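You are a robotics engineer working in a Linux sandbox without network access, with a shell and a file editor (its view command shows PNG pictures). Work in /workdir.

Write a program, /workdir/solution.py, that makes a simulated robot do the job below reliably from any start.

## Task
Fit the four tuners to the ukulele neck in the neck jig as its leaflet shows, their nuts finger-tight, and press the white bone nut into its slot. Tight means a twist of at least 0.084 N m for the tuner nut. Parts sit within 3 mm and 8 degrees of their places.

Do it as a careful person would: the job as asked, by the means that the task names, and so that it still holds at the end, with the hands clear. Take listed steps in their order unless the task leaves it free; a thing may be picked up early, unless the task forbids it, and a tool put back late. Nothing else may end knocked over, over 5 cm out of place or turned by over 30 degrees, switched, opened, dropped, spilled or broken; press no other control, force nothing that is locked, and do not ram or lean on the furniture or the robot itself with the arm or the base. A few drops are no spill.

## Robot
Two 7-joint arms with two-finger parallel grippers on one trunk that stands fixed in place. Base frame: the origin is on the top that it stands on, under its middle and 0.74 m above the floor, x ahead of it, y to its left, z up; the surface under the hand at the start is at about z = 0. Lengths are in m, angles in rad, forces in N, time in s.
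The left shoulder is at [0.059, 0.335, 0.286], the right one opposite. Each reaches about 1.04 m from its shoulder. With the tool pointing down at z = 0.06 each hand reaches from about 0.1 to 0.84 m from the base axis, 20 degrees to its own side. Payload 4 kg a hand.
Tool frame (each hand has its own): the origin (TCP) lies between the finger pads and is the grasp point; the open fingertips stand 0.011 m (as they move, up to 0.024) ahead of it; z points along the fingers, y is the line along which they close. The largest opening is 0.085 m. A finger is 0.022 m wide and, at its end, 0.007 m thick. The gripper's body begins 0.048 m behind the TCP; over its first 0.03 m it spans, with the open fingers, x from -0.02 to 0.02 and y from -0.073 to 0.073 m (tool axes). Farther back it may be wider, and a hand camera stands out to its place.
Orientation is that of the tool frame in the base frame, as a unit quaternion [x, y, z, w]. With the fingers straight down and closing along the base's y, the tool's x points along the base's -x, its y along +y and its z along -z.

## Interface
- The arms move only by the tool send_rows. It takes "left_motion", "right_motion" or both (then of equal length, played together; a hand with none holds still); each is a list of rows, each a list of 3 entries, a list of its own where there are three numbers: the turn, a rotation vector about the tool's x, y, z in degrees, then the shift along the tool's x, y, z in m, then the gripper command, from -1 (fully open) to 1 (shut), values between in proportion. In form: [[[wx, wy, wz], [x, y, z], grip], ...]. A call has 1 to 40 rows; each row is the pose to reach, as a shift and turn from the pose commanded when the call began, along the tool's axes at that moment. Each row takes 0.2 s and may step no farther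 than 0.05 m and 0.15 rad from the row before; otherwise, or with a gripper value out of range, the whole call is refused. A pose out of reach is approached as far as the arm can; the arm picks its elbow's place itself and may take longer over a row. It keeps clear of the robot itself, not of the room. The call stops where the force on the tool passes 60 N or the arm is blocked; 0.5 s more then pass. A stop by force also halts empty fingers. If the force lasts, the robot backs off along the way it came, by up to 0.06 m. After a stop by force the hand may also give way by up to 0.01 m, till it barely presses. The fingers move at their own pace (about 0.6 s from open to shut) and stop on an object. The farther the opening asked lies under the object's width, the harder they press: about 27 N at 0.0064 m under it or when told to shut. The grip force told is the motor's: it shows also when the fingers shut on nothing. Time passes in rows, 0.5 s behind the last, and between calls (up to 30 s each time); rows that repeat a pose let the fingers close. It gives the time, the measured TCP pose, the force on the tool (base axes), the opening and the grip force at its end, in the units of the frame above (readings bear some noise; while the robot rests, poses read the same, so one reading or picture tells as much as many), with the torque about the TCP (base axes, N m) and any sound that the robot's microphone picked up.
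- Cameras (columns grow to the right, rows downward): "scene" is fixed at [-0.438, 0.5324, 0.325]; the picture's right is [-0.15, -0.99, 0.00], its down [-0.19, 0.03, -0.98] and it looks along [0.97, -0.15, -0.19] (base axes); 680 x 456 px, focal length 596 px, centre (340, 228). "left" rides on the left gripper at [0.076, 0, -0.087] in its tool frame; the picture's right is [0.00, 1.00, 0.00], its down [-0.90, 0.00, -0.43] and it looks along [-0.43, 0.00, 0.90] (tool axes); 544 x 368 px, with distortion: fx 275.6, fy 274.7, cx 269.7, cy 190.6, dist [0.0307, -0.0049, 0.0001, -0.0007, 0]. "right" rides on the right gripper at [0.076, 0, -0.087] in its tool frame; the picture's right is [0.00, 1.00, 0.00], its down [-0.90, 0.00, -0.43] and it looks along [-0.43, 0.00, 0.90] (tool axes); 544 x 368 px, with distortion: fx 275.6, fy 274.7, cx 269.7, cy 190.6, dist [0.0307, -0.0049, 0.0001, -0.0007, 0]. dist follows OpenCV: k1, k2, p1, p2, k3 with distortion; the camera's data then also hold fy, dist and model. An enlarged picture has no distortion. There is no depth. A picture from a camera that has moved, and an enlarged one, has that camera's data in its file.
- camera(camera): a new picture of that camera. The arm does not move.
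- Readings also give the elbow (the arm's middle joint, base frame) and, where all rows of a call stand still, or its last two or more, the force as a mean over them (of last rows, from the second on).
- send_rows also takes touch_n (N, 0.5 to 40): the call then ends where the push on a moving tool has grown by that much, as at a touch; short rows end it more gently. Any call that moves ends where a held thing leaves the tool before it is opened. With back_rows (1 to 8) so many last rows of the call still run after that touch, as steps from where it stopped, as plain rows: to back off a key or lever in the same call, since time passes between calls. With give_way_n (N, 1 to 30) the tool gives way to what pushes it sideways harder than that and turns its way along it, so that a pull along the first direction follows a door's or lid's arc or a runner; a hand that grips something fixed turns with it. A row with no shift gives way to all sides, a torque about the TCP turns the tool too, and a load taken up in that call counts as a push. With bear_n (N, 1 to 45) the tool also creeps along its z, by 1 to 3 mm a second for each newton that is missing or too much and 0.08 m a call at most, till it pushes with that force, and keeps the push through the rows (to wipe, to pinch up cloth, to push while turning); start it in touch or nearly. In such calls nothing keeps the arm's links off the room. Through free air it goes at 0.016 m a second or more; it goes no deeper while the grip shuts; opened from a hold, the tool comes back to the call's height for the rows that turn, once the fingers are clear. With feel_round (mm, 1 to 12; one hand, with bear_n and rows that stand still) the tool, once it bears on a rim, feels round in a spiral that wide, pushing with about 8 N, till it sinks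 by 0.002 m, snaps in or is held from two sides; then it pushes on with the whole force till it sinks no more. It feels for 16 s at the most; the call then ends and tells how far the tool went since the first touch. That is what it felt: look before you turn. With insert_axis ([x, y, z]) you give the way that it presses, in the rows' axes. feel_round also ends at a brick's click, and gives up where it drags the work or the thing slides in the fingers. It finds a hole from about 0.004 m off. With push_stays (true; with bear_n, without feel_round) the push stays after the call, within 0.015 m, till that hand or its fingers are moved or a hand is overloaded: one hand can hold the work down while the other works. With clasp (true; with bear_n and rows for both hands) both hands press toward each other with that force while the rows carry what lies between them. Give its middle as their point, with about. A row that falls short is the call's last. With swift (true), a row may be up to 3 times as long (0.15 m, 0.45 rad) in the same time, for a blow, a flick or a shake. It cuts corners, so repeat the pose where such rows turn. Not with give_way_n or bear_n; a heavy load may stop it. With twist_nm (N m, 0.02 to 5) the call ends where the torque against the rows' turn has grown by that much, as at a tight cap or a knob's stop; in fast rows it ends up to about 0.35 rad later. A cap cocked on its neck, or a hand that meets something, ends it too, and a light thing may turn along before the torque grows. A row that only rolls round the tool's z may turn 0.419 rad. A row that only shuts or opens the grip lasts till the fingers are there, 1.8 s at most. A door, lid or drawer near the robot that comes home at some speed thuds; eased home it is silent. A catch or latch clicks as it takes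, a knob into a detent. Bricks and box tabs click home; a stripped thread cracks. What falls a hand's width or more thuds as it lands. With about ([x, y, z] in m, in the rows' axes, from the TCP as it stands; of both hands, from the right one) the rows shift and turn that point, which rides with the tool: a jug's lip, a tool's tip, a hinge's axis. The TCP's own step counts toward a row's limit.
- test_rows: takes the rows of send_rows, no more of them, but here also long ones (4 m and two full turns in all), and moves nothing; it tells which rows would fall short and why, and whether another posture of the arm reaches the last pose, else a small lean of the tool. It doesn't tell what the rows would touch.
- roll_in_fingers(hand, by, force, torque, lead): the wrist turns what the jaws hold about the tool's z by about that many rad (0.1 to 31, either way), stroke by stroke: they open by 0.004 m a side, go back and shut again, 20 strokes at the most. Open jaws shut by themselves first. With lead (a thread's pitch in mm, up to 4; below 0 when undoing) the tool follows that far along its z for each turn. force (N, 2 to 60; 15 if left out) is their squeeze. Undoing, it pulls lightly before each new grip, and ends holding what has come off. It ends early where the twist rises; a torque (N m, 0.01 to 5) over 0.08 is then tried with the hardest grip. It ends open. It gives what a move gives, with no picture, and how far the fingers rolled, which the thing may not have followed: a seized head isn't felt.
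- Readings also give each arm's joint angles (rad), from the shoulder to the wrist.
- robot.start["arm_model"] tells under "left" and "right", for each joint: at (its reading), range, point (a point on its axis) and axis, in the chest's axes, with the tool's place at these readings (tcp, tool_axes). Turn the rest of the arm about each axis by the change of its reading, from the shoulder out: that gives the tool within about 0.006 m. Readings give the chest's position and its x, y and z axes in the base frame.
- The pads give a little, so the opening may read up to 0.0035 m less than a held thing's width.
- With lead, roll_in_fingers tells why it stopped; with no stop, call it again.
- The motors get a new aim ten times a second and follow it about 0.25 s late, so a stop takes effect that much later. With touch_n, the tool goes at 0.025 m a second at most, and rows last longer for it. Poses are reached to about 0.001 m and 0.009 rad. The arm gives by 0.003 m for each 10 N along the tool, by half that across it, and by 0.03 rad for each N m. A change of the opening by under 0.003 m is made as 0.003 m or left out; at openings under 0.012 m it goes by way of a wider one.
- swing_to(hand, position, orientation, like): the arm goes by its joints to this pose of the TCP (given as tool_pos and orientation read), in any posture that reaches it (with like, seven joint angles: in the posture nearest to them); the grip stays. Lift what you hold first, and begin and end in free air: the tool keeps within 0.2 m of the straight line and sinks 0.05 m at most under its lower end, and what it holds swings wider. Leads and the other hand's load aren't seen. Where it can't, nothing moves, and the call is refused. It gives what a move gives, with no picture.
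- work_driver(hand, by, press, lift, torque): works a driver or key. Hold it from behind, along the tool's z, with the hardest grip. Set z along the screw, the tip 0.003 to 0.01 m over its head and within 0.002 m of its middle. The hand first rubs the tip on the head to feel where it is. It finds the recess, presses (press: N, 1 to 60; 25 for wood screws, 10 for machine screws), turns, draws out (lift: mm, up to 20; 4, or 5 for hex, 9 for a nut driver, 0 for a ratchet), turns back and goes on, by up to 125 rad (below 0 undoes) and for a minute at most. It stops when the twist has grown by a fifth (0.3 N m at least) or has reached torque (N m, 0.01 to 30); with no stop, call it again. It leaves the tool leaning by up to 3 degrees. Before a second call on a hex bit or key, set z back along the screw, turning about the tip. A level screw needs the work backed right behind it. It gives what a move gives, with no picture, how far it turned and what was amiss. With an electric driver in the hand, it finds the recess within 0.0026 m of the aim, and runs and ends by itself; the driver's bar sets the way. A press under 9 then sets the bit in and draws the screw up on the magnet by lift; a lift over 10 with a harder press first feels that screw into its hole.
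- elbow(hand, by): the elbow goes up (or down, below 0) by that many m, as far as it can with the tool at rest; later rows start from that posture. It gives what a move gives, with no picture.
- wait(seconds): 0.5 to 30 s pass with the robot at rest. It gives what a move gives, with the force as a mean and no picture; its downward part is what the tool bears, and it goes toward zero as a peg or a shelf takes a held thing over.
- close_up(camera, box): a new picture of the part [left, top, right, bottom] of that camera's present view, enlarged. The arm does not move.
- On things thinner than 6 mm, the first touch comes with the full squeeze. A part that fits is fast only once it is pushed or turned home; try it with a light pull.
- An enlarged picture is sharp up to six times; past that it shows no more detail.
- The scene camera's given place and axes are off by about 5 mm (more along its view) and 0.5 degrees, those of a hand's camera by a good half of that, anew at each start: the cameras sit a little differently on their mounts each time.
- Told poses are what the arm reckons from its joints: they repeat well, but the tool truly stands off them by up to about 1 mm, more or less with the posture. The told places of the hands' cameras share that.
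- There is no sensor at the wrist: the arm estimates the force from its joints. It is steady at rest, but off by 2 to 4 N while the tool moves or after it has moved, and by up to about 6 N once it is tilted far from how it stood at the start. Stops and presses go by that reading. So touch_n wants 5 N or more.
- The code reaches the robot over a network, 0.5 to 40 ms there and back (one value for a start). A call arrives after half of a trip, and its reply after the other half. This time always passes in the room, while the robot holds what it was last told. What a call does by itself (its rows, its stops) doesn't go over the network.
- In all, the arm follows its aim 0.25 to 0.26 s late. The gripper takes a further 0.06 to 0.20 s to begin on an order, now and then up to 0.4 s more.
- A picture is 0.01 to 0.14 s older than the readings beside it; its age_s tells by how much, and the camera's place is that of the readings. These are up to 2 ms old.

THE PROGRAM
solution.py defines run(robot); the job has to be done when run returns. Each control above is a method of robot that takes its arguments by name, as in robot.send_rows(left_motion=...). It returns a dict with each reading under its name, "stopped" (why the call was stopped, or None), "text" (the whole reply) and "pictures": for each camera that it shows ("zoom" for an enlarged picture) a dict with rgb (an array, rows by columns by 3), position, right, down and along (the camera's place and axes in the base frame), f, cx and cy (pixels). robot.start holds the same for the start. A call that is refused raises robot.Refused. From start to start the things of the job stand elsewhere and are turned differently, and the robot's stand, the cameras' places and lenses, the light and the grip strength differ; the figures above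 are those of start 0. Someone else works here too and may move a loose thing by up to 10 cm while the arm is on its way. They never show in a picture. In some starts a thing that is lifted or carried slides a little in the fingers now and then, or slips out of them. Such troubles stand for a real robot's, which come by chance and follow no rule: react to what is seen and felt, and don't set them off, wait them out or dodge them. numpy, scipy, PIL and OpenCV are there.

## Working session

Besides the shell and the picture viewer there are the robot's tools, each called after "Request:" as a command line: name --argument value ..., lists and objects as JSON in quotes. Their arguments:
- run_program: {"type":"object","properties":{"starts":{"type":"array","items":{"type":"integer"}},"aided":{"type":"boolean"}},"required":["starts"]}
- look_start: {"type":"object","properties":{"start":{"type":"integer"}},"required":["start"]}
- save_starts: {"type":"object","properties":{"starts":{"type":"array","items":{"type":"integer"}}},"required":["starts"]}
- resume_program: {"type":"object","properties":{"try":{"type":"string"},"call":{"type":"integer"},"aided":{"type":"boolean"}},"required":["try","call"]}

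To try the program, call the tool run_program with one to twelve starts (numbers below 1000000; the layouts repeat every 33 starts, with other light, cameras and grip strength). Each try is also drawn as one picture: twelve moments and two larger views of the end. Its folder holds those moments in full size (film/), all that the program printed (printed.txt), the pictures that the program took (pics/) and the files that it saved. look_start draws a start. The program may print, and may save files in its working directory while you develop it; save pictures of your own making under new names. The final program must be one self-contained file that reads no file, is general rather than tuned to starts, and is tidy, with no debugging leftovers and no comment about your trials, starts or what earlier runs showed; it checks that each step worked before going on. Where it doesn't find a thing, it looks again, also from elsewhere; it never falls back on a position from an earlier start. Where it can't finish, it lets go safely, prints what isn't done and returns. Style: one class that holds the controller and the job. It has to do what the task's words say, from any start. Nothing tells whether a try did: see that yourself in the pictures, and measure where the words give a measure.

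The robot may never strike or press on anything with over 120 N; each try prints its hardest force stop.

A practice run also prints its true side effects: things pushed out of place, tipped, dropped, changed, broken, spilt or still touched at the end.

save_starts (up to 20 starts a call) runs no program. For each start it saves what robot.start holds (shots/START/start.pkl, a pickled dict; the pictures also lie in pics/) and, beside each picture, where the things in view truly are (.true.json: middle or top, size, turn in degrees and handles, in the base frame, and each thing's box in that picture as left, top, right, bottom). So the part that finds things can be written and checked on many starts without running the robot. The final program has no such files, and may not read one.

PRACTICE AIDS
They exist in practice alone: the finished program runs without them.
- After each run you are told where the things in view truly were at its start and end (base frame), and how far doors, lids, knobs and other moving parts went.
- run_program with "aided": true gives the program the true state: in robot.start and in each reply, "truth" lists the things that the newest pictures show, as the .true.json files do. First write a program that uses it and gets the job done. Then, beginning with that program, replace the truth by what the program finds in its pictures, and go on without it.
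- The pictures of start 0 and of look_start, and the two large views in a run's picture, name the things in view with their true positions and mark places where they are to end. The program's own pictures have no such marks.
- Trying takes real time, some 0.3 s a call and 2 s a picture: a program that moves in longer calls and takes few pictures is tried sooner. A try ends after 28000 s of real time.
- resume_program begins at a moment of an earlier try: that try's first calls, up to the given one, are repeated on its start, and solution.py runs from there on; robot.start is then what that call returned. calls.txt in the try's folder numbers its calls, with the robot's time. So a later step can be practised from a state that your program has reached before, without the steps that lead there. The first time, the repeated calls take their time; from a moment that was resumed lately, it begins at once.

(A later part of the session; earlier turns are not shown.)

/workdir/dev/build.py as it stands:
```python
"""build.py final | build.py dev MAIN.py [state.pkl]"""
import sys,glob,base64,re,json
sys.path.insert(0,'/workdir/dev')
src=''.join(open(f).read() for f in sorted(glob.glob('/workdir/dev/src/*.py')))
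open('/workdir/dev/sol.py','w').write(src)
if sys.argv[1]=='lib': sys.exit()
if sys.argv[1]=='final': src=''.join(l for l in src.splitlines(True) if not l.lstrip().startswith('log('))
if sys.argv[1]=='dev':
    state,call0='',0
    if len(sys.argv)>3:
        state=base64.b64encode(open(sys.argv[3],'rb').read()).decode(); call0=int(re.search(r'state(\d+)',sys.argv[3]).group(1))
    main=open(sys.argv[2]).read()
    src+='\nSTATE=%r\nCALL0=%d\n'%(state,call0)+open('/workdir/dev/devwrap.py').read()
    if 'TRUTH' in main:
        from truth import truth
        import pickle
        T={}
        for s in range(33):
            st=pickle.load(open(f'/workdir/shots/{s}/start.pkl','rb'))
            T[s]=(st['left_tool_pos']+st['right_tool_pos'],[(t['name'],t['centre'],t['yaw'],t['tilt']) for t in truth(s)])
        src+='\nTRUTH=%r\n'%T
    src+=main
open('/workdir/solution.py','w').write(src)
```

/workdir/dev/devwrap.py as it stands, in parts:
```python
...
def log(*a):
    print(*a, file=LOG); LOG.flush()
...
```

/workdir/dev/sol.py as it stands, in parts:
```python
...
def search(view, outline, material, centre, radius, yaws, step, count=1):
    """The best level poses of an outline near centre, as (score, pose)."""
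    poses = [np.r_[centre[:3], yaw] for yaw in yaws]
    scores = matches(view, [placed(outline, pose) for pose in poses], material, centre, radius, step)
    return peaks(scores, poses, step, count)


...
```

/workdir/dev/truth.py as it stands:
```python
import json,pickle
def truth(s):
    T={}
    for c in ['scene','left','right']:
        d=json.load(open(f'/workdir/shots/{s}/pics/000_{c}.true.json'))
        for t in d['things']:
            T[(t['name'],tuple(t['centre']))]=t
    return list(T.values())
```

Request:
run_program --starts '[35,40,53,49]' --aided true

```text
start 35: the program crashed; ended at 613 s after 314 calls; force stops 0; side effects: tn bone is still touched; picture: runs/026_start35/film.png
truly, at the start (base frame, m): ukulele neck middle [0.454, 0.264, 0.011], turned -87.0 degrees; ukulele tuner middle [0.208, -0.263, 0.021], turned 69.0 degrees; brass tuner washer middle [0.397, -0.042, 0.015], turned -94.0 degrees; ukulele tuner middle [0.481, -0.086, 0.021], turned -142.0 degrees; brass tuner washer middle [0.395, -0.08, 0.015], turned -88.0 degrees; brass tuner washer middle [0.4, -0.12, 0.015], turned -90.0 degrees; ukulele tuner middle [0.26, -0.063, 0.021], turned 131.0 degrees; brass tuner washer middle [0.4, -0.16, 0.015], turned -90.0 degrees; tuner nut middle [0.462, -0.186, 0.003], turned 97.0 degrees; tuner nut middle [0.46, -0.002, 0.003], turned 113.0 degrees; tuner nut middle [0.337, -0.242, 0.003], turned 61.0 degrees; white bone nut middle [0.378, -0.197, 0.005], turned 151.0 degrees; tuner leaflet middle [0.624, 0.089, 0.133], turned -90.0 degrees; maple spacer middle [0.362, -0.35, 0.016], turned -90.0 degrees; bar magnet middle [0.32, -0.35, 0.016], turned -90.0 degrees; cream slug coil middle [0.425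, -0.39, 0.006], turned -90.0 degrees
truly, at the end (base frame, m): ukulele neck middle [0.454, 0.264, 0.011], turned -87.0 degrees; ukulele tuner middle [0.208, -0.263, 0.021], turned 69.0 degrees; brass tuner washer middle [0.397, -0.042, 0.015], turned -94.0 degrees; ukulele tuner middle [0.481, -0.086, 0.021], turned -142.0 degrees; brass tuner washer middle [0.395, -0.08, 0.015], turned -88.0 degrees; brass tuner washer middle [0.4, -0.12, 0.015], turned -90.0 degrees; ukulele tuner middle [0.26, -0.063, 0.021], turned 131.0 degrees; brass tuner washer middle [0.4, -0.16, 0.015], turned -90.0 degrees; tuner nut middle [0.462, -0.186, 0.003], turned 97.0 degrees; tuner nut middle [0.46, -0.002, 0.003], turned 113.0 degrees; tuner nut middle [0.337, -0.234, 0.003], turned 53.0 degrees; white bone nut middle [-0.021, 0.014, 0.299], turned 68.0 degrees
Traceback (most recent call last):
  File "solution.py", line 1541, in run
    held = d.fetch(name, seat); d.known += others
  File "solution.py", line 1112, in fetch
    self.set_right(held)
    ~~~~~~~~~~~~~~^^^^^^
  File "solution.py", line 1209, in set_right
    if self.set_down(held, *way.poses[1]):
       ~~~~~~~~~~~~~^^^^^^^^^^^^^^^^^^^^^
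  File "solution.py", line 1176, in set_down
    self.move(hand, goal - 0.002 * UP, step=0.004, touch_n=5)
    ~~~~~~~~~^^^^^^^^^^^^^^^^^^^^^^^^^^^^^^^^^^^^^^^^^^^^^^^^
  File "solution.py", line 635, in move
    return self.play(hand, [(start + t * (position - start), turn(t * twist) @ tool)
           ~~~~~~~~~^^^^^^^^^^^^^^^^^^^^^^^^^^^^^^^^^^^^^^^^^^^^^^^^^^^^^^^^^^^^^^^^
  File "solution.py", line 627, in play
    if not self.order(hand, "send_rows", part[-1], {hand + "_motion": rows, **options}):
           ~~~~~~~~~~^^^^^^^^^^^^^^^^^^^^^^^^^^^^^^^^^^^^^^^^^^^^^^^^^^^^^^^^^^^^^^^^^^
  File "solution.py", line 610, in order
    self.now = getattr(self.robot, control)(**arguments)
               ~~~~~~~~~~~~~~~~~~~~~~~~~~~~^^^^^^^^^^^^^
  File "solution.py", line 1455, in g
    try: o = f(**k)
             ~^^^^^
Refused: row 1 steps farther than a row can; nothing moved

start 40: the program ran to its end; ended at 694 s after 407 calls; force stops 0; side effects: none; picture: runs/026_start40/film.png
truly, at the start (base frame, m): ukulele neck middle [0.421, 0.172, 0.011], turned -91.0 degrees; ukulele tuner middle [0.153, 0.069, 0.021], turned -121.0 degrees; brass tuner washer middle [0.35, -0.09, 0.015], turned -90.0 degrees; ukulele tuner middle [0.081, -0.121, 0.021], turned -167.0 degrees; brass tuner washer middle [0.356, -0.127, 0.015], turned -76.0 degrees; ukulele tuner middle [0.482, -0.224, 0.021], turned -150.0 degrees; brass tuner washer middle [0.35, -0.17, 0.015], turned -90.0 degrees; brass tuner washer middle [0.35, -0.21, 0.015], turned -90.0 degrees; tuner nut middle [0.41, -0.141, 0.003], turned -126.0 degrees; tuner nut middle [0.191, -0.157, 0.003], turned -123.0 degrees; tuner nut middle [0.181, -0.254, 0.003], turned 162.0 degrees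; tuner nut middle [0.283, -0.062, 0.003], turned 163.0 degrees; white bone nut middle [0.27, -0.246, 0.005], turned 27.0 degrees; tuner leaflet middle [0.581, 0.083, 0.133], turned -91.0 degrees; cream slug coil middle [0.375, -0.44, 0.006], turned -90.0 degrees; pickup leaflet middle [0.579, -0.55, 0.133], turned -90.0 degrees
truly, at the end (base frame, m): ukulele neck middle [0.421, 0.172, 0.011], turned -91.0 degrees; brass tuner washer middle [0.35, -0.09, 0.015], turned -90.0 degrees; ukulele tuner middle [0.081, -0.121, 0.021], turned -167.0 degrees; brass tuner washer middle [0.356, -0.127, 0.015], turned -76.0 degrees; ukulele tuner middle [0.482, -0.243, 0.021], turned -162.0 degrees; brass tuner washer middle [0.352, -0.171, 0.015], turned -87.0 degrees; brass tuner washer middle [0.35, -0.21, 0.015], turned -90.0 degrees; tuner nut middle [0.41, -0.141, 0.003], turned -126.0 degrees; tuner nut middle [0.25, -0.213, 0.003], turned -108.0 degrees; tuner nut middle [0.283, -0.061, 0.003], turned 164.0 degrees; white bone nut middle [0.268, -0.245, 0.005], turned -61.0 degrees; cream slug coil middle [0.375, -0.44, 0.006], turned -90.0 degrees; maple spacer middle [0.312, -0.4, 0.016], turned -90.0 degrees; bar magnet middle [0.27, -0.4, 0.016], turned -90.0 degrees; tuner leaflet middle [0.581, 0.083, 0.133], turned -91.0 degrees; pickup leaflet middle [0.604, -0.571, 0.133], turned -90.0 degrees

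start 53: the program ran to its end; ended at 867 s after 411 calls; force stops 0; side effects: none; picture: runs/026_start53/film.png
truly, at the start (base frame, m): ukulele neck middle [0.774, 0.43, 0.011], turned -135.0 degrees; ukulele tuner middle [0.302, 0.454, 0.021], turned 169.0 degrees; brass tuner washer middle [0.573, 0.29, 0.015], turned -135.0 degrees; ukulele tuner middle [0.409, 0.554, 0.021], turned 169.0 degrees; brass tuner washer middle [0.545, 0.262, 0.015], turned -135.0 degrees; ukulele tuner middle [0.613, 0.243, 0.021], turned 83.0 degrees; brass tuner washer middle [0.516, 0.233, 0.015], turned -135.0 degrees; ukulele tuner middle [0.427, 0.3, 0.021], turned -179.0 degrees; brass tuner washer middle [0.475, 0.199, 0.007], turned -131.0 degrees; tuner nut middle [0.462, 0.342, 0.003], turned 3.0 degrees; tuner nut middle [0.543, 0.191, 0.003], turned -79.0 degrees; tuner nut middle [0.487, 0.608, 0.003], turned -78.0 degrees; tuner nut middle [0.346, 0.288, 0.003], turned -37.0 degrees; white bone nut middle [0.554, 0.362, 0.005], turned -131.0 degrees; maple spacer middle [0.327, 0.098, 0.016], turned -135.0 degrees; cream slug coil middle [0.343, 0.025, 0.006], turned -135.0 degrees
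truly, at the end (base frame, m): ukulele neck middle [0.774, 0.43, 0.011], turned -135.0 degrees; ukulele tuner middle [0.302, 0.454, 0.021], turned 169.0 degrees; brass tuner washer middle [0.573, 0.29, 0.015], turned -135.0 degrees; ukulele tuner middle [0.444, 0.642, 0.011], turned -159.0 degrees; brass tuner washer middle [0.545, 0.262, 0.015], turned -135.0 degrees; ukulele tuner middle [0.381, 0.558, 0.021], turned 88.0 degrees; brass tuner washer middle [0.516, 0.233, 0.015], turned -135.0 degrees; ukulele tuner middle [0.427, 0.3, 0.021], turned -179.0 degrees; brass tuner washer middle [0.475, 0.199, 0.007], turned -131.0 degrees; tuner nut middle [0.465, 0.335, 0.003], turned 1.0 degrees; tuner nut middle [0.543, 0.191, 0.003], turned -79.0 degrees; tuner nut middle [0.487, 0.608, 0.003], turned -78.0 degrees; tuner nut middle [0.346, 0.288, 0.003], turned -37.0 degrees; white bone nut middle [0.47, 0.435, 0.005], turned 91.0 degrees; pickup leaflet middle [0.409, -0.197, 0.133], turned -135.0 degrees; maple spacer middle [0.267, 0.157, 0.016], turned -135.0 degrees

start 49: the program crashed; ended at 704 s after 354 calls; force stops 0; side effects: none; picture: runs/026_start49/film.png
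truly, at the start (base frame, m): ukulele neck middle [0.461, 0.124, 0.011], turned -93.0 degrees; brass tuner washer middle [0.4, -0.14, 0.015], turned -90.0 degrees; ukulele tuner middle [0.183, 0.052, 0.021], turned 49.0 degrees; brass tuner washer middle [0.4, -0.18, 0.015], turned -90.0 degrees; ukulele tuner middle [0.301, -0.296, 0.021], turned -147.0 degrees; brass tuner washer middle [0.407, -0.219, 0.015], turned -90.0 degrees; ukulele tuner middle [0.241, -0.213, 0.021], turned -165.0 degrees; brass tuner washer middle [0.395, -0.269, 0.011], turned -84.0 degrees; tuner nut middle [0.494, -0.326, 0.003], turned -123.0 degrees; white bone nut middle [0.449, -0.137, 0.005], turned 54.0 degrees; tuner leaflet middle [0.623, 0.061, 0.133], turned -90.0 degrees; pickup leaflet middle [0.629, -0.6, 0.133], turned -90.0 degrees; cream slug coil middle [0.425, -0.49, 0.006], turned -90.0 degrees; maple spacer middle [0.362, -0.45, 0.016], turned -90.0 degrees; open nickel cover middle [0.431, -0.6, 0.009], turned -90.0 degrees; bar magnet middle [0.32, -0.45, 0.016], turned -90.0 degrees
truly, at the end (base frame, m): ukulele neck middle [0.461, 0.124, 0.011], turned -93.0 degrees; ukulele tuner middle [0.271, -0.146, 0.021], turned 26.0 degrees; brass tuner washer middle [0.4, -0.14, 0.015], turned -90.0 degrees; ukulele tuner middle [0.183, 0.052, 0.021], turned 49.0 degrees; brass tuner washer middle [0.4, -0.18, 0.015], turned -90.0 degrees; ukulele tuner middle [0.301, -0.296, 0.021], turned -147.0 degrees; brass tuner washer middle [0.407, -0.219, 0.015], turned -90.0 degrees; ukulele tuner middle [0.241, -0.213, 0.021], turned -165.0 degrees; brass tuner washer middle [0.395, -0.269, 0.011], turned -84.0 degrees; tuner nut middle [0.194, -0.273, 0.003],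 turned -161.0 degrees; tuner nut middle [0.494, -0.326, 0.003], turned -123.0 degrees; white bone nut middle [0.475, -0.088, 0.003], turned 48.0 degrees; tuner leaflet middle [0.623, 0.061, 0.133], turned -90.0 degrees
Traceback (most recent call last):
  File "solution.py", line 1541, in run
    held = d.fetch(name, seat); d.known += others
  File "solution.py", line 1094, in fetch
    things = [measured] if measured else self.candidates(name)
                                         ~~~~~~~~~~~~~~~^^^^^^
  File "solution.py", line 942, in candidates
    raise RuntimeError(f"no {name} was found")
RuntimeError: no bone nut was found
```

```bash
cd /workdir; cat > dev/dr.py <<'E'
import sys,re
for d in sys.argv[1:]:
    print('=====',d); tr=[]; name=''
    for l in open(d+'/log.txt'):
        l=l.rstrip()
        if l.startswith('EV drop'): name=l.split()[2]; print('\n'+l[3:],end=' ')
        elif l.startswith('   truth'):
            m=re.search(r"'name': '(.*?)'.*'centre': (\[.*?\]).*'yaw': (.*?), 'tilt': (\d+)",l)
            if {'tuner':'ukulele tuner','nut':'tuner nut','bone':'bone','washer':'washer','neck':'neck'}.get(name,'xx') in m.group(1): tr=['t%s'%m.group(4),m.group(2).replace(' ','')]
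        elif 'picture' in l and 'look_round' in l: print('R'+l.split()[0],*tr,end=' '); tr=[]
        elif 'picture' in l and 'pinpoint' in l: print('P'+l.split()[0],*tr[:1],end=' '); tr=[]
        elif l.startswith('forms'): print(re.sub(r'np.float\d+| |\(|\)','',l[6:]).replace('0.','.'),end=' ')
        elif l.startswith('pinpoint'): print('->'+('ok' if 'True' in l else 'NO')+l.split(']')[-1].strip(),end=' ')
        elif l.startswith('grasped'): print('G' if 'True' in l else 'MISS',end=' ')
        elif l.startswith('EV right'): print('RIGHT%s'%l.split()[-1],end=' ')
        elif l.startswith('known'): print('L',end='')
        elif 'REFUSED' in l: print('ref',end=' ')
        elif 'out of reach' in l: print('short'+l.split()[0],end=' ')
        elif 'left the tool' in l: print('lost'+l.split()[0],end=' ')
    print()
E
python3 dev/dr.py runs/026_* | cut -c1-900
```

```text
===== runs/026_start35
LLLP#37 [.97] ->ok G 
drop nut 0 0 R#47 t0 [0.336,-0.242,0.003] P#50 t0 [.97,.53] ->ok G 
drop nut 1.2 0 ref ref ref ref ref ref ref ref R#82 t0 [0.336,-0.242,0.003] P#85 t0 [.97,.58] ->ok G 
drop nut -1.3 0 R#97 t0 [0.338,-0.232,0.003] P#100 t0 [.97,.57] ->ok G P#111 P#112 [.97] ->ok G 
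drop bone nut 0 0 R#122 t180 [0.381,-0.188,0.005] P#125 t180 P#126 t180 [.98,.52] ->ok180 P#129 t180 [.97,.84] ->ok180 G RIGHT45 ref ref ref ref P#156 t180 [.97,.82] ->ok180 P#160 t180 [.96,.82] ->ok180 G RIGHT41 P#177 t90 [.68,.9] ->ok90 P#180 t90 [.68,.96] ->ok90 G RIGHT39 P#193 t90 [.67,.92] ->ok90 G RIGHT38 P#206 t0 [.93,.93] ->ok90 P#209 t0 [.93,.72] ->ok P#212 t0 [.93,.48] ->ok G 
drop bone nut 0 0.8 R#224 P#227 t90 [.67,.96] ->ok90 G RIGHT23 ref P#243 t0 [.91,.56] ->ok P#246 t0 [.96,.5] ->ok G 
drop bone nut 0 -0.8 ref ref ref R#267 LLLLP#283 t90 [.78,.96] ->ok90 G RIGHT0 ref ref ref ref ref ref ref ref short#313 ref 
===== runs/026_start40
LLLP#37 [.99] ->ok P#40 [.99] ->ok G 
drop nut 0 0 R#50 t0 [0.194,-0.155,0.003] P#53 t0 [.99,.64] ->ok G 
drop nut 1.2 0 ref ref ref ref ref ref ref ref R#81 t0 [0.194,-0.156,0.003] P#84 t0 [.98,.64] ->ok G 
drop nut -1.3 0 R#96 t0 [0.202,-0.152,0.003] P#99 t0 [.98,.64] ->ok MISS P#107 t0 [.99,.64] ->ok G P#118 [.93] ->ok G 
drop bone nut 0 0 R#128 t0 [0.27,-0.245,0.005] P#131 t0 [.94,.42] ->ok G 
drop bone nut 0 0.8 ref ref ref ref ref ref ref ref R#161 t0 [0.269,-0.245,0.005] P#164 t0 [.96,.52] ->ok G 
drop bone nut 0 -0.8 R#176 t180 [0.262,-0.252,0.005] P#179 t180 [.97,.51] ->ok180 P#182 t180 [.97,.92] ->ok180 G RIGHT44 ref ref ref P#206 t90 [.69,.94] ->ok90 P#209 t90 [.71,.96] ->ok90 G RIGHT44 ref ref P#230 t0 [.95,.84] ->ok P#233 t0 [.96,.47] ->ok G P#244 [.77] ->ok G 
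drop tuner 0 0 R#254 P#258 t90 [.46,.66,.4,.42,.37] ->ok96 G RIGHT0 ref ref ref ref ref ref ref ref R#295 t90 [0.332,-0.155,0.028] P#298 t0 [.92,.37,.33,.31,.37] ->ok G 
drop tuner -1.1 0 R#310 P#313 t0 [.89,.39,.31,.34,.39] ->ok G 
drop tuner 0 1.0 ref ref ref ref ref ref ref ref R#347 t0 [0.458,-0.174,0.021] P#350 t0 [.87,.32,.27,.29,.4] ->ok G 
drop tuner 0 -1.0 ref ref ref ref ref ref ref ref R#382 t0 [0.458,-0.174,0.021] P#385 t0 [.87,.38,.29,.27,.43] ->ok G 
drop tuner 1.0 0 R#396 P#399 t0 [.9,.31,.27,.25,.34] ->ok G 
===== runs/026_start49
LLLP#37 [.98] ->ok G 
drop nut 0 0 R#47 t0 [0.191,-0.268,0.003] P#50 t0 [.98,.64] ->ok G 
drop nut 1.2 0 ref ref ref ref ref ref ref ref R#81 t0 [0.191,-0.268,0.003] P#84 t0 [.99,.65] ->ok G 
drop nut -1.3 0 R#96 t180 [0.194,-0.272,0.003] P#99 t180 [.99,.65] ->ok G P#110 P#111 [.96] ->ok G 
drop bone nut 0 0 R#121 t0 [0.448,-0.138,0.005] P#124 t0 [.96,.53] ->ok G 
drop bone nut 0 0.8 R#140 P#145 t90 [.67,.97] ->ok90 MISS P#151 t90 [.67,.97] ->ok90 MISS P#157 t90 [.67,.97] ->ok90 MISS P#163 t90 [.67,.97] ->ok90 MISS P#169 t90 [.67,.97] ->ok90 MISS P#175 t90 [.68,.97] ->ok90 MISS P#181 t90 [.67,.97] ->ok90 MISS P#187 t90 [.67,.97] ->ok90 MISS P#193 t90 [.67,.97] ->ok90 MISS P#199 t90 [.68,.97] ->ok90 MISS LLLP#214 t90 [.67,.97] ->ok90 LLLLLLLP#239 [.55,.6] ->NO90 R#241 P#244 [.53,.7] ->NO90 R#246 P#249 [.54,.75] ->NO90 R#251 P#254 [.55,.6] ->NO90 R#256 P#259 [.53,.66] ->NO90 R#261 P#264 [.52,.65] ->NO90 R#266 P#269 [.55,.61] ->NO90 R#271 P#274 [.53,.6] ->NO90 R#276 P#279 [.56,.61] ->NO90 R#281 P#284 [.53,.55] ->NO90 R#286 P#289 [.52,.51] ->NO90 R#291 LLLLLLLLLLLLLLLLLLLLL
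===== runs/026_start53
LLLP#33 [.98] ->ok G 
drop nut 0 0 R#43 t0 [0.461,0.34,0.003] P#46 t0 [.99,.58] ->ok G 
drop nut 1.2 0 R#58 t180 [0.462,0.357,0.003] P#61 t180 [.98,.58] ->ok G 
drop nut -1.3 0 R#73 P#76 t180 [.98,.59] ->ok G P#87 [.95] ->ok G 
drop bone nut 0 0 R#97 t0 [0.555,0.363,0.005] P#100 t0 [.95,.47] ->ok G 
drop bone nut 0 0.8 R#112 t90 [0.555,0.371,0.003] P#115 t90 [.68,.97] ->ok90 P#118 t90 [.73,.95] ->ok90 G RIGHT31 P#131 t90 [.7,.96] ->ok90 P#134 t90 [.72,.95] ->ok90 G RIGHT28 ref ref ref ref P#159 t90 [.71,.96] ->ok90 P#162 t90 [.74,.95] ->ok90 G RIGHT26 ref ref ref ref P#187 t0 [.95,.91] ->ok P#190 t0 [.97,.5] ->ok G 
drop bone nut 0 -0.8 R#202 P#205 t90 [.8,.97] ->ok90 G RIGHT1 ref ref ref ref P#230 t0 [.92,.92] ->ok90 P#233 t0 [.96,.89] ->ok P#236 t0 [.97,.48] ->ok G P#247 [.84] ->ok G 
drop tuner 0 0 R#257 t0 [0.41,0.555,0.021] P#260 t0 [.83,.44,.28,.32,.26] ->ok G 
drop tuner -1.1 0 lost#265 R#271 P#274 t90 [.5,.68,.43,.42,.39] ->ok96 G RIGHT0 P#285 t0 [.87,.42,.35,.39,.29] ->ok P#288 t0 [.77,.4,.33,.32,.37] ->ok G 
drop tuner 0 1.0 R#300 P#303 t90 [.47,.51,.36,.46,.48] ->NO97 R#305 t90 [0.444,0.642,0.011] P#308 t90 [.48,.51,.37,.46,.44] ->NO97 R#310 t90 [0.444,0.642,0.011] LLP#319 [.34,.38,.3,.32,.3] ->NO96 R#321 P#324 [.38,.32,.25,.35,.22] ->NO96 R#326 P#329 [.47,.33,.28,.25,.3] ->NO96 R#331 LP#337 t0 [.78,.46,.32,.33,.39] ->ok G 
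drop tuner 0 -1.0 R#349 P#352 t0 [.89,.43,.28,.29,.44] ->ok G 
drop tuner 1.0 0 ref ref ref ref ref lost#372 ref R#379 P#384 P#385 [.14,.12,.1,.09,.12] ->NO R#387 P#392 t90 [.6,.66,.5,.49,.47] ->ok96 G RIGHT4 P#403 t0 [.76,.37,.29,.26,.32] ->ok G 
```

```bash
cd /workdir; f() { sed -E 's/ F\[[^]]*\]//; s/ T(\[[^]]*\])? / /' $1 | grep -v "truth\|picture" | sed -n "/^#$2 /,/^#$3 /p" | cut -c1-${4:-210}; }; f runs/026_start35/log.txt 287 314 260; f runs/026_start35/log.txt 133 155
```

```text
#287 t573.5 send_ l n5  p[0.2443, -0.1492, 0.0924] w0.0361 f26 q[1.12, 0.72, -0.13, 1.56, 0.11, 0.87, 2.76] 
grasped True
EV right bone nut 90 [ 0.2512 -0.1584 -0.    ] 0
#288 swing_to REFUSED it found no way there; nothing moved
#289 t590.2 swing l n0  p[0.1594, 0.0254, 0.3597] w0.0361 f25 q[1.28, 0.02, 0.03, 1.67, 0.0, 1.45, -2.73] 
#290 t592.2 swing l n0  p[-0.0174, 0.0193, 0.3595] w0.0361 f26 q[1.54, 0.03, -0.28, 1.66, 0.01, 1.45, -2.74] 
#291 swing_to REFUSED it found no way there; nothing moved
#292 t593.7 swing l n0  p[-0.0212, 0.02, 0.3602] w0.0361 f25 q[1.54, 0.03, -0.29, 1.66, 0.01, 1.46, -2.75] 
#293 t595.0 swing l n0  p[-0.017, 0.0195, 0.36] w0.0361 f26 q[1.54, 0.03, -0.28, 1.66, 0.01, 1.45, -2.74] 
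#294 swing_to REFUSED it found no way there; nothing moved
#295 t596.5 swing l n0  p[-0.0211, 0.0206, 0.3598] w0.0361 f26 q[1.54, 0.03, -0.29, 1.66, 0.01, 1.45, -2.74] 
#296 t597.8 swing l n0  p[-0.0175, 0.0191, 0.3598] w0.0361 f26 q[1.54, 0.03, -0.29, 1.66, 0.01, 1.45, -2.74] 
#297 swing_to REFUSED it found no way there; nothing moved
#298 t599.3 swing l n0  p[-0.021, 0.0207, 0.3596] w0.0361 f25 q[1.54, 0.03, -0.29, 1.66, 0.01, 1.45, -2.74] 
#299 t600.6 swing l n0  p[-0.017, 0.0192, 0.3596] w0.0361 f26 q[1.53, 0.03, -0.29, 1.66, 0.01, 1.45, -2.73] 
#300 swing_to REFUSED it found no way there; nothing moved
#301 t602.1 swing l n0  p[0.0133, 0.0715, 0.3591] w0.0361 f26 q[1.66, -0.12, -0.08, 1.8, -0.01, 1.46, -2.65] 
#302 t603.2 swing l n0  p[0.002, 0.0145, 0.3595] w0.0361 f25 q[1.65, 0.02, -0.1, 1.66, 0.0, 1.45, -2.74] 
#303 t604.1 swing l n0  p[-0.0168, 0.0196, 0.3597] w0.0361 f26 q[1.68, 0.02, -0.13, 1.67, 0.0, 1.45, -2.73] 
#304 swing_to REFUSED it found no way there; nothing moved
#305 t605.3 swing l n0  p[0.0136, 0.071, 0.3595] w0.0361 f26 q[1.62, -0.12, -0.1, 1.8, -0.01, 1.46, -2.65] 
#306 t606.4 swing l n0  p[0.0035, 0.0141, 0.3599] w0.0361 f26 q[1.61, 0.02, -0.13, 1.66, 0.0, 1.45, -2.72] 
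#307 t607.3 swing l n0  p[-0.0179, 0.0193, 0.3595] w0.0361 f26 q[1.64, 0.02, -0.17, 1.67, 0.0, 1.45, -2.73] 
#308 swing_to REFUSED it found no way there; nothing moved
#309 t608.5 swing l n0  p[0.0131, 0.0715, 0.3592] w0.0361 f26 q[1.66, -0.12, -0.06, 1.8, -0.01, 1.46, -2.65] 
#310 t609.6 swing l n0  p[0.004, 0.0146, 0.3598] w0.0361 f26 q[1.65, 0.02, -0.09, 1.67, -0.0, 1.45, -2.73] 
#311 t610.5 swing l n0  p[-0.0172, 0.0195, 0.3596] w0.0361 f26 q[1.69, 0.02, -0.13, 1.67, 0.0, 1.45, -2.73] 
#312 swing_to REFUSED it found no way there; nothing moved
#313 t613.2 send_ l n40 {'touch_n': 5} p[-0.0171, 0.0194, 0.319] w0.0361 f26 q[1.68, 0.04, -0.14, 1.78, 0.0, 1.32, -2.73] left hand out of reach, approached as far as the arm can: row 11 (row 11: the arm would meet the robot's body; short by 0.003 m and 0.0 ra
#314 send_rows REFUSED row 1 steps farther than a row can; nothing moved
#133 t233.2 send_ l n5  p[0.3845, -0.1821, 0.093] w0.0361 f26 q[1.01, 0.89, 0.02, 1.17, -0.01, 1.08, -1.98] 
grasped True
EV right bone nut 180 [ 0.3357 -0.242   0.    ] 45
#134 t236.7 swing l n0  p[0.244, 0.0445, 0.1019] w0.0361 f25 q[1.01, 0.4, 0.02, 2.15, -0.01, 0.58, -1.97] 
#135 t237.9 swing l n0  p[0.1853, 0.0141, 0.1015] w0.0361 f25 q[1.2, 0.4, 0.01, 2.15, -0.0, 0.59, -1.98] 
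#136 swing_to REFUSED it found no way there; nothing moved
#137 t238.8 swing l n0  p[0.1848, 0.0137, 0.102] w0.0361 f26 q[1.2, 0.4, 0.01, 2.15, -0.0, 0.59, -1.99] 
#138 t239.5 swing l n0  p[0.1848, 0.0142, 0.1016] w0.0361 f26 q[1.2, 0.4, 0.01, 2.15, -0.0, 0.59, -1.99] 
#139 swing_to REFUSED it found no way there; nothing moved
#140 t241.2 swing l n0  p[0.1403, 0.1252, 0.1504] w0.0361 f26 q[1.19, 0.06, 0.0, 2.41, -0.0, 0.68, -1.98] 
#141 t242.0 swing l n0  p[0.1403, 0.1252, 0.1502] w0.0361 f25 q[1.19, 0.06, 0.0, 2.41, -0.0, 0.68, -1.98] 
#142 swing_to REFUSED it found no way there; nothing moved
#143 t245.1 swing l n0  p[0.1777, 0.0324, 0.3608] w0.0361 f25 q[1.17, 0.02, -0.02, 1.66, -0.0, 1.46, -1.98] 
#144 t245.9 swing l n0  p[0.1777, 0.0323, 0.3604] w0.0361 f26 q[1.17, 0.02, -0.02, 1.66, -0.0, 1.46, -1.98] 
#145 swing_to REFUSED it found no way there; nothing moved
#146 t252.3 swing l n0  p[0.1848, 0.0141, 0.1013] w0.0361 f25 q[1.15, 0.41, -0.05, 2.15, 0.04, 0.59, -0.06] 
#147 t253.1 swing l n0  p[0.1849, 0.0139, 0.1015] w0.0361 f25 q[1.15, 0.41, -0.05, 2.15, 0.04, 0.59, -0.06] 
#148 t259.4 swing l n0  p[0.3269, -0.2263, 0.091] w0.0361 f26 q[1.18, 1.03, -0.0, 2.22, -0.13, -1.37, -0.01] 
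#149 t263.9 send_ l n20 {'touch_n': 5} p[0.3273, -0.2268, 0.0238] w0.0361 f26 q[1.18, 1.23, -0.01, 2.14, -0.13, -1.47, -0.02] stopped in row 20 (left hand): the force on the tool changed by as much as was asked
#150 t264.9 send_ l n3 {'touch_n': 5} p[0.3274, -0.2269, 0.0236] w0.0361 f26 q[1.18, 1.22, -0.01, 2.14, -0.12, -1.47, -0.02] stopped in row 3 (left hand): the force on the tool changed by as much as was asked; 
#151 t265.6 send_ l n2 {'touch_n': 5} p[0.3272, -0.2267, 0.0237] w0.0361 f26 q[1.18, 1.23, -0.01, 2.14, -0.13, -1.47, -0.02] stopped in row 1 (left hand): the force on the tool changed by as much as was asked; 
#152 t266.6 send_ l n1  p[0.3269, -0.2269, 0.0237] w0.0441 f0 q[1.18, 1.22, -0.01, 2.14, -0.14, -1.47, -0.02] 
#153 t267.5 send_ l n2  p[0.3264, -0.2259, 0.0924] w0.0441 f0 q[1.18, 1.03, -0.02, 2.22, -0.14, -1.36, 0.0] 
#154 t268.7 send_ l n1  p[0.3266, -0.2261, 0.0927] w0.0699 f0 q[1.18, 1.03, -0.02, 2.22, -0.14, -1.36, 0.0] 
#155 t276.8 swing l n0  p[0.3353, -0.2422, 0.0918] w0.0699 f0 q[1.12, 0.96, -0.01, 1.02, 0.0, 1.16, 0.45] 
```

```bash
cd /workdir; python3 dev/util.py 4 0.7 runs/026_start40/v0258* runs/026_start53/v0274* runs/026_start53/v0303* runs/026_start53/v0308* runs/026_start53/v0392* runs/026_start49/v0145* runs/026_start49/v0214* runs/026_start49/v0244* runs/026_start53/v0319* runs/026_start53/v0305* runs/026_start35/v0193* runs/026_start35/v0206*
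```

```text
(no output)
```

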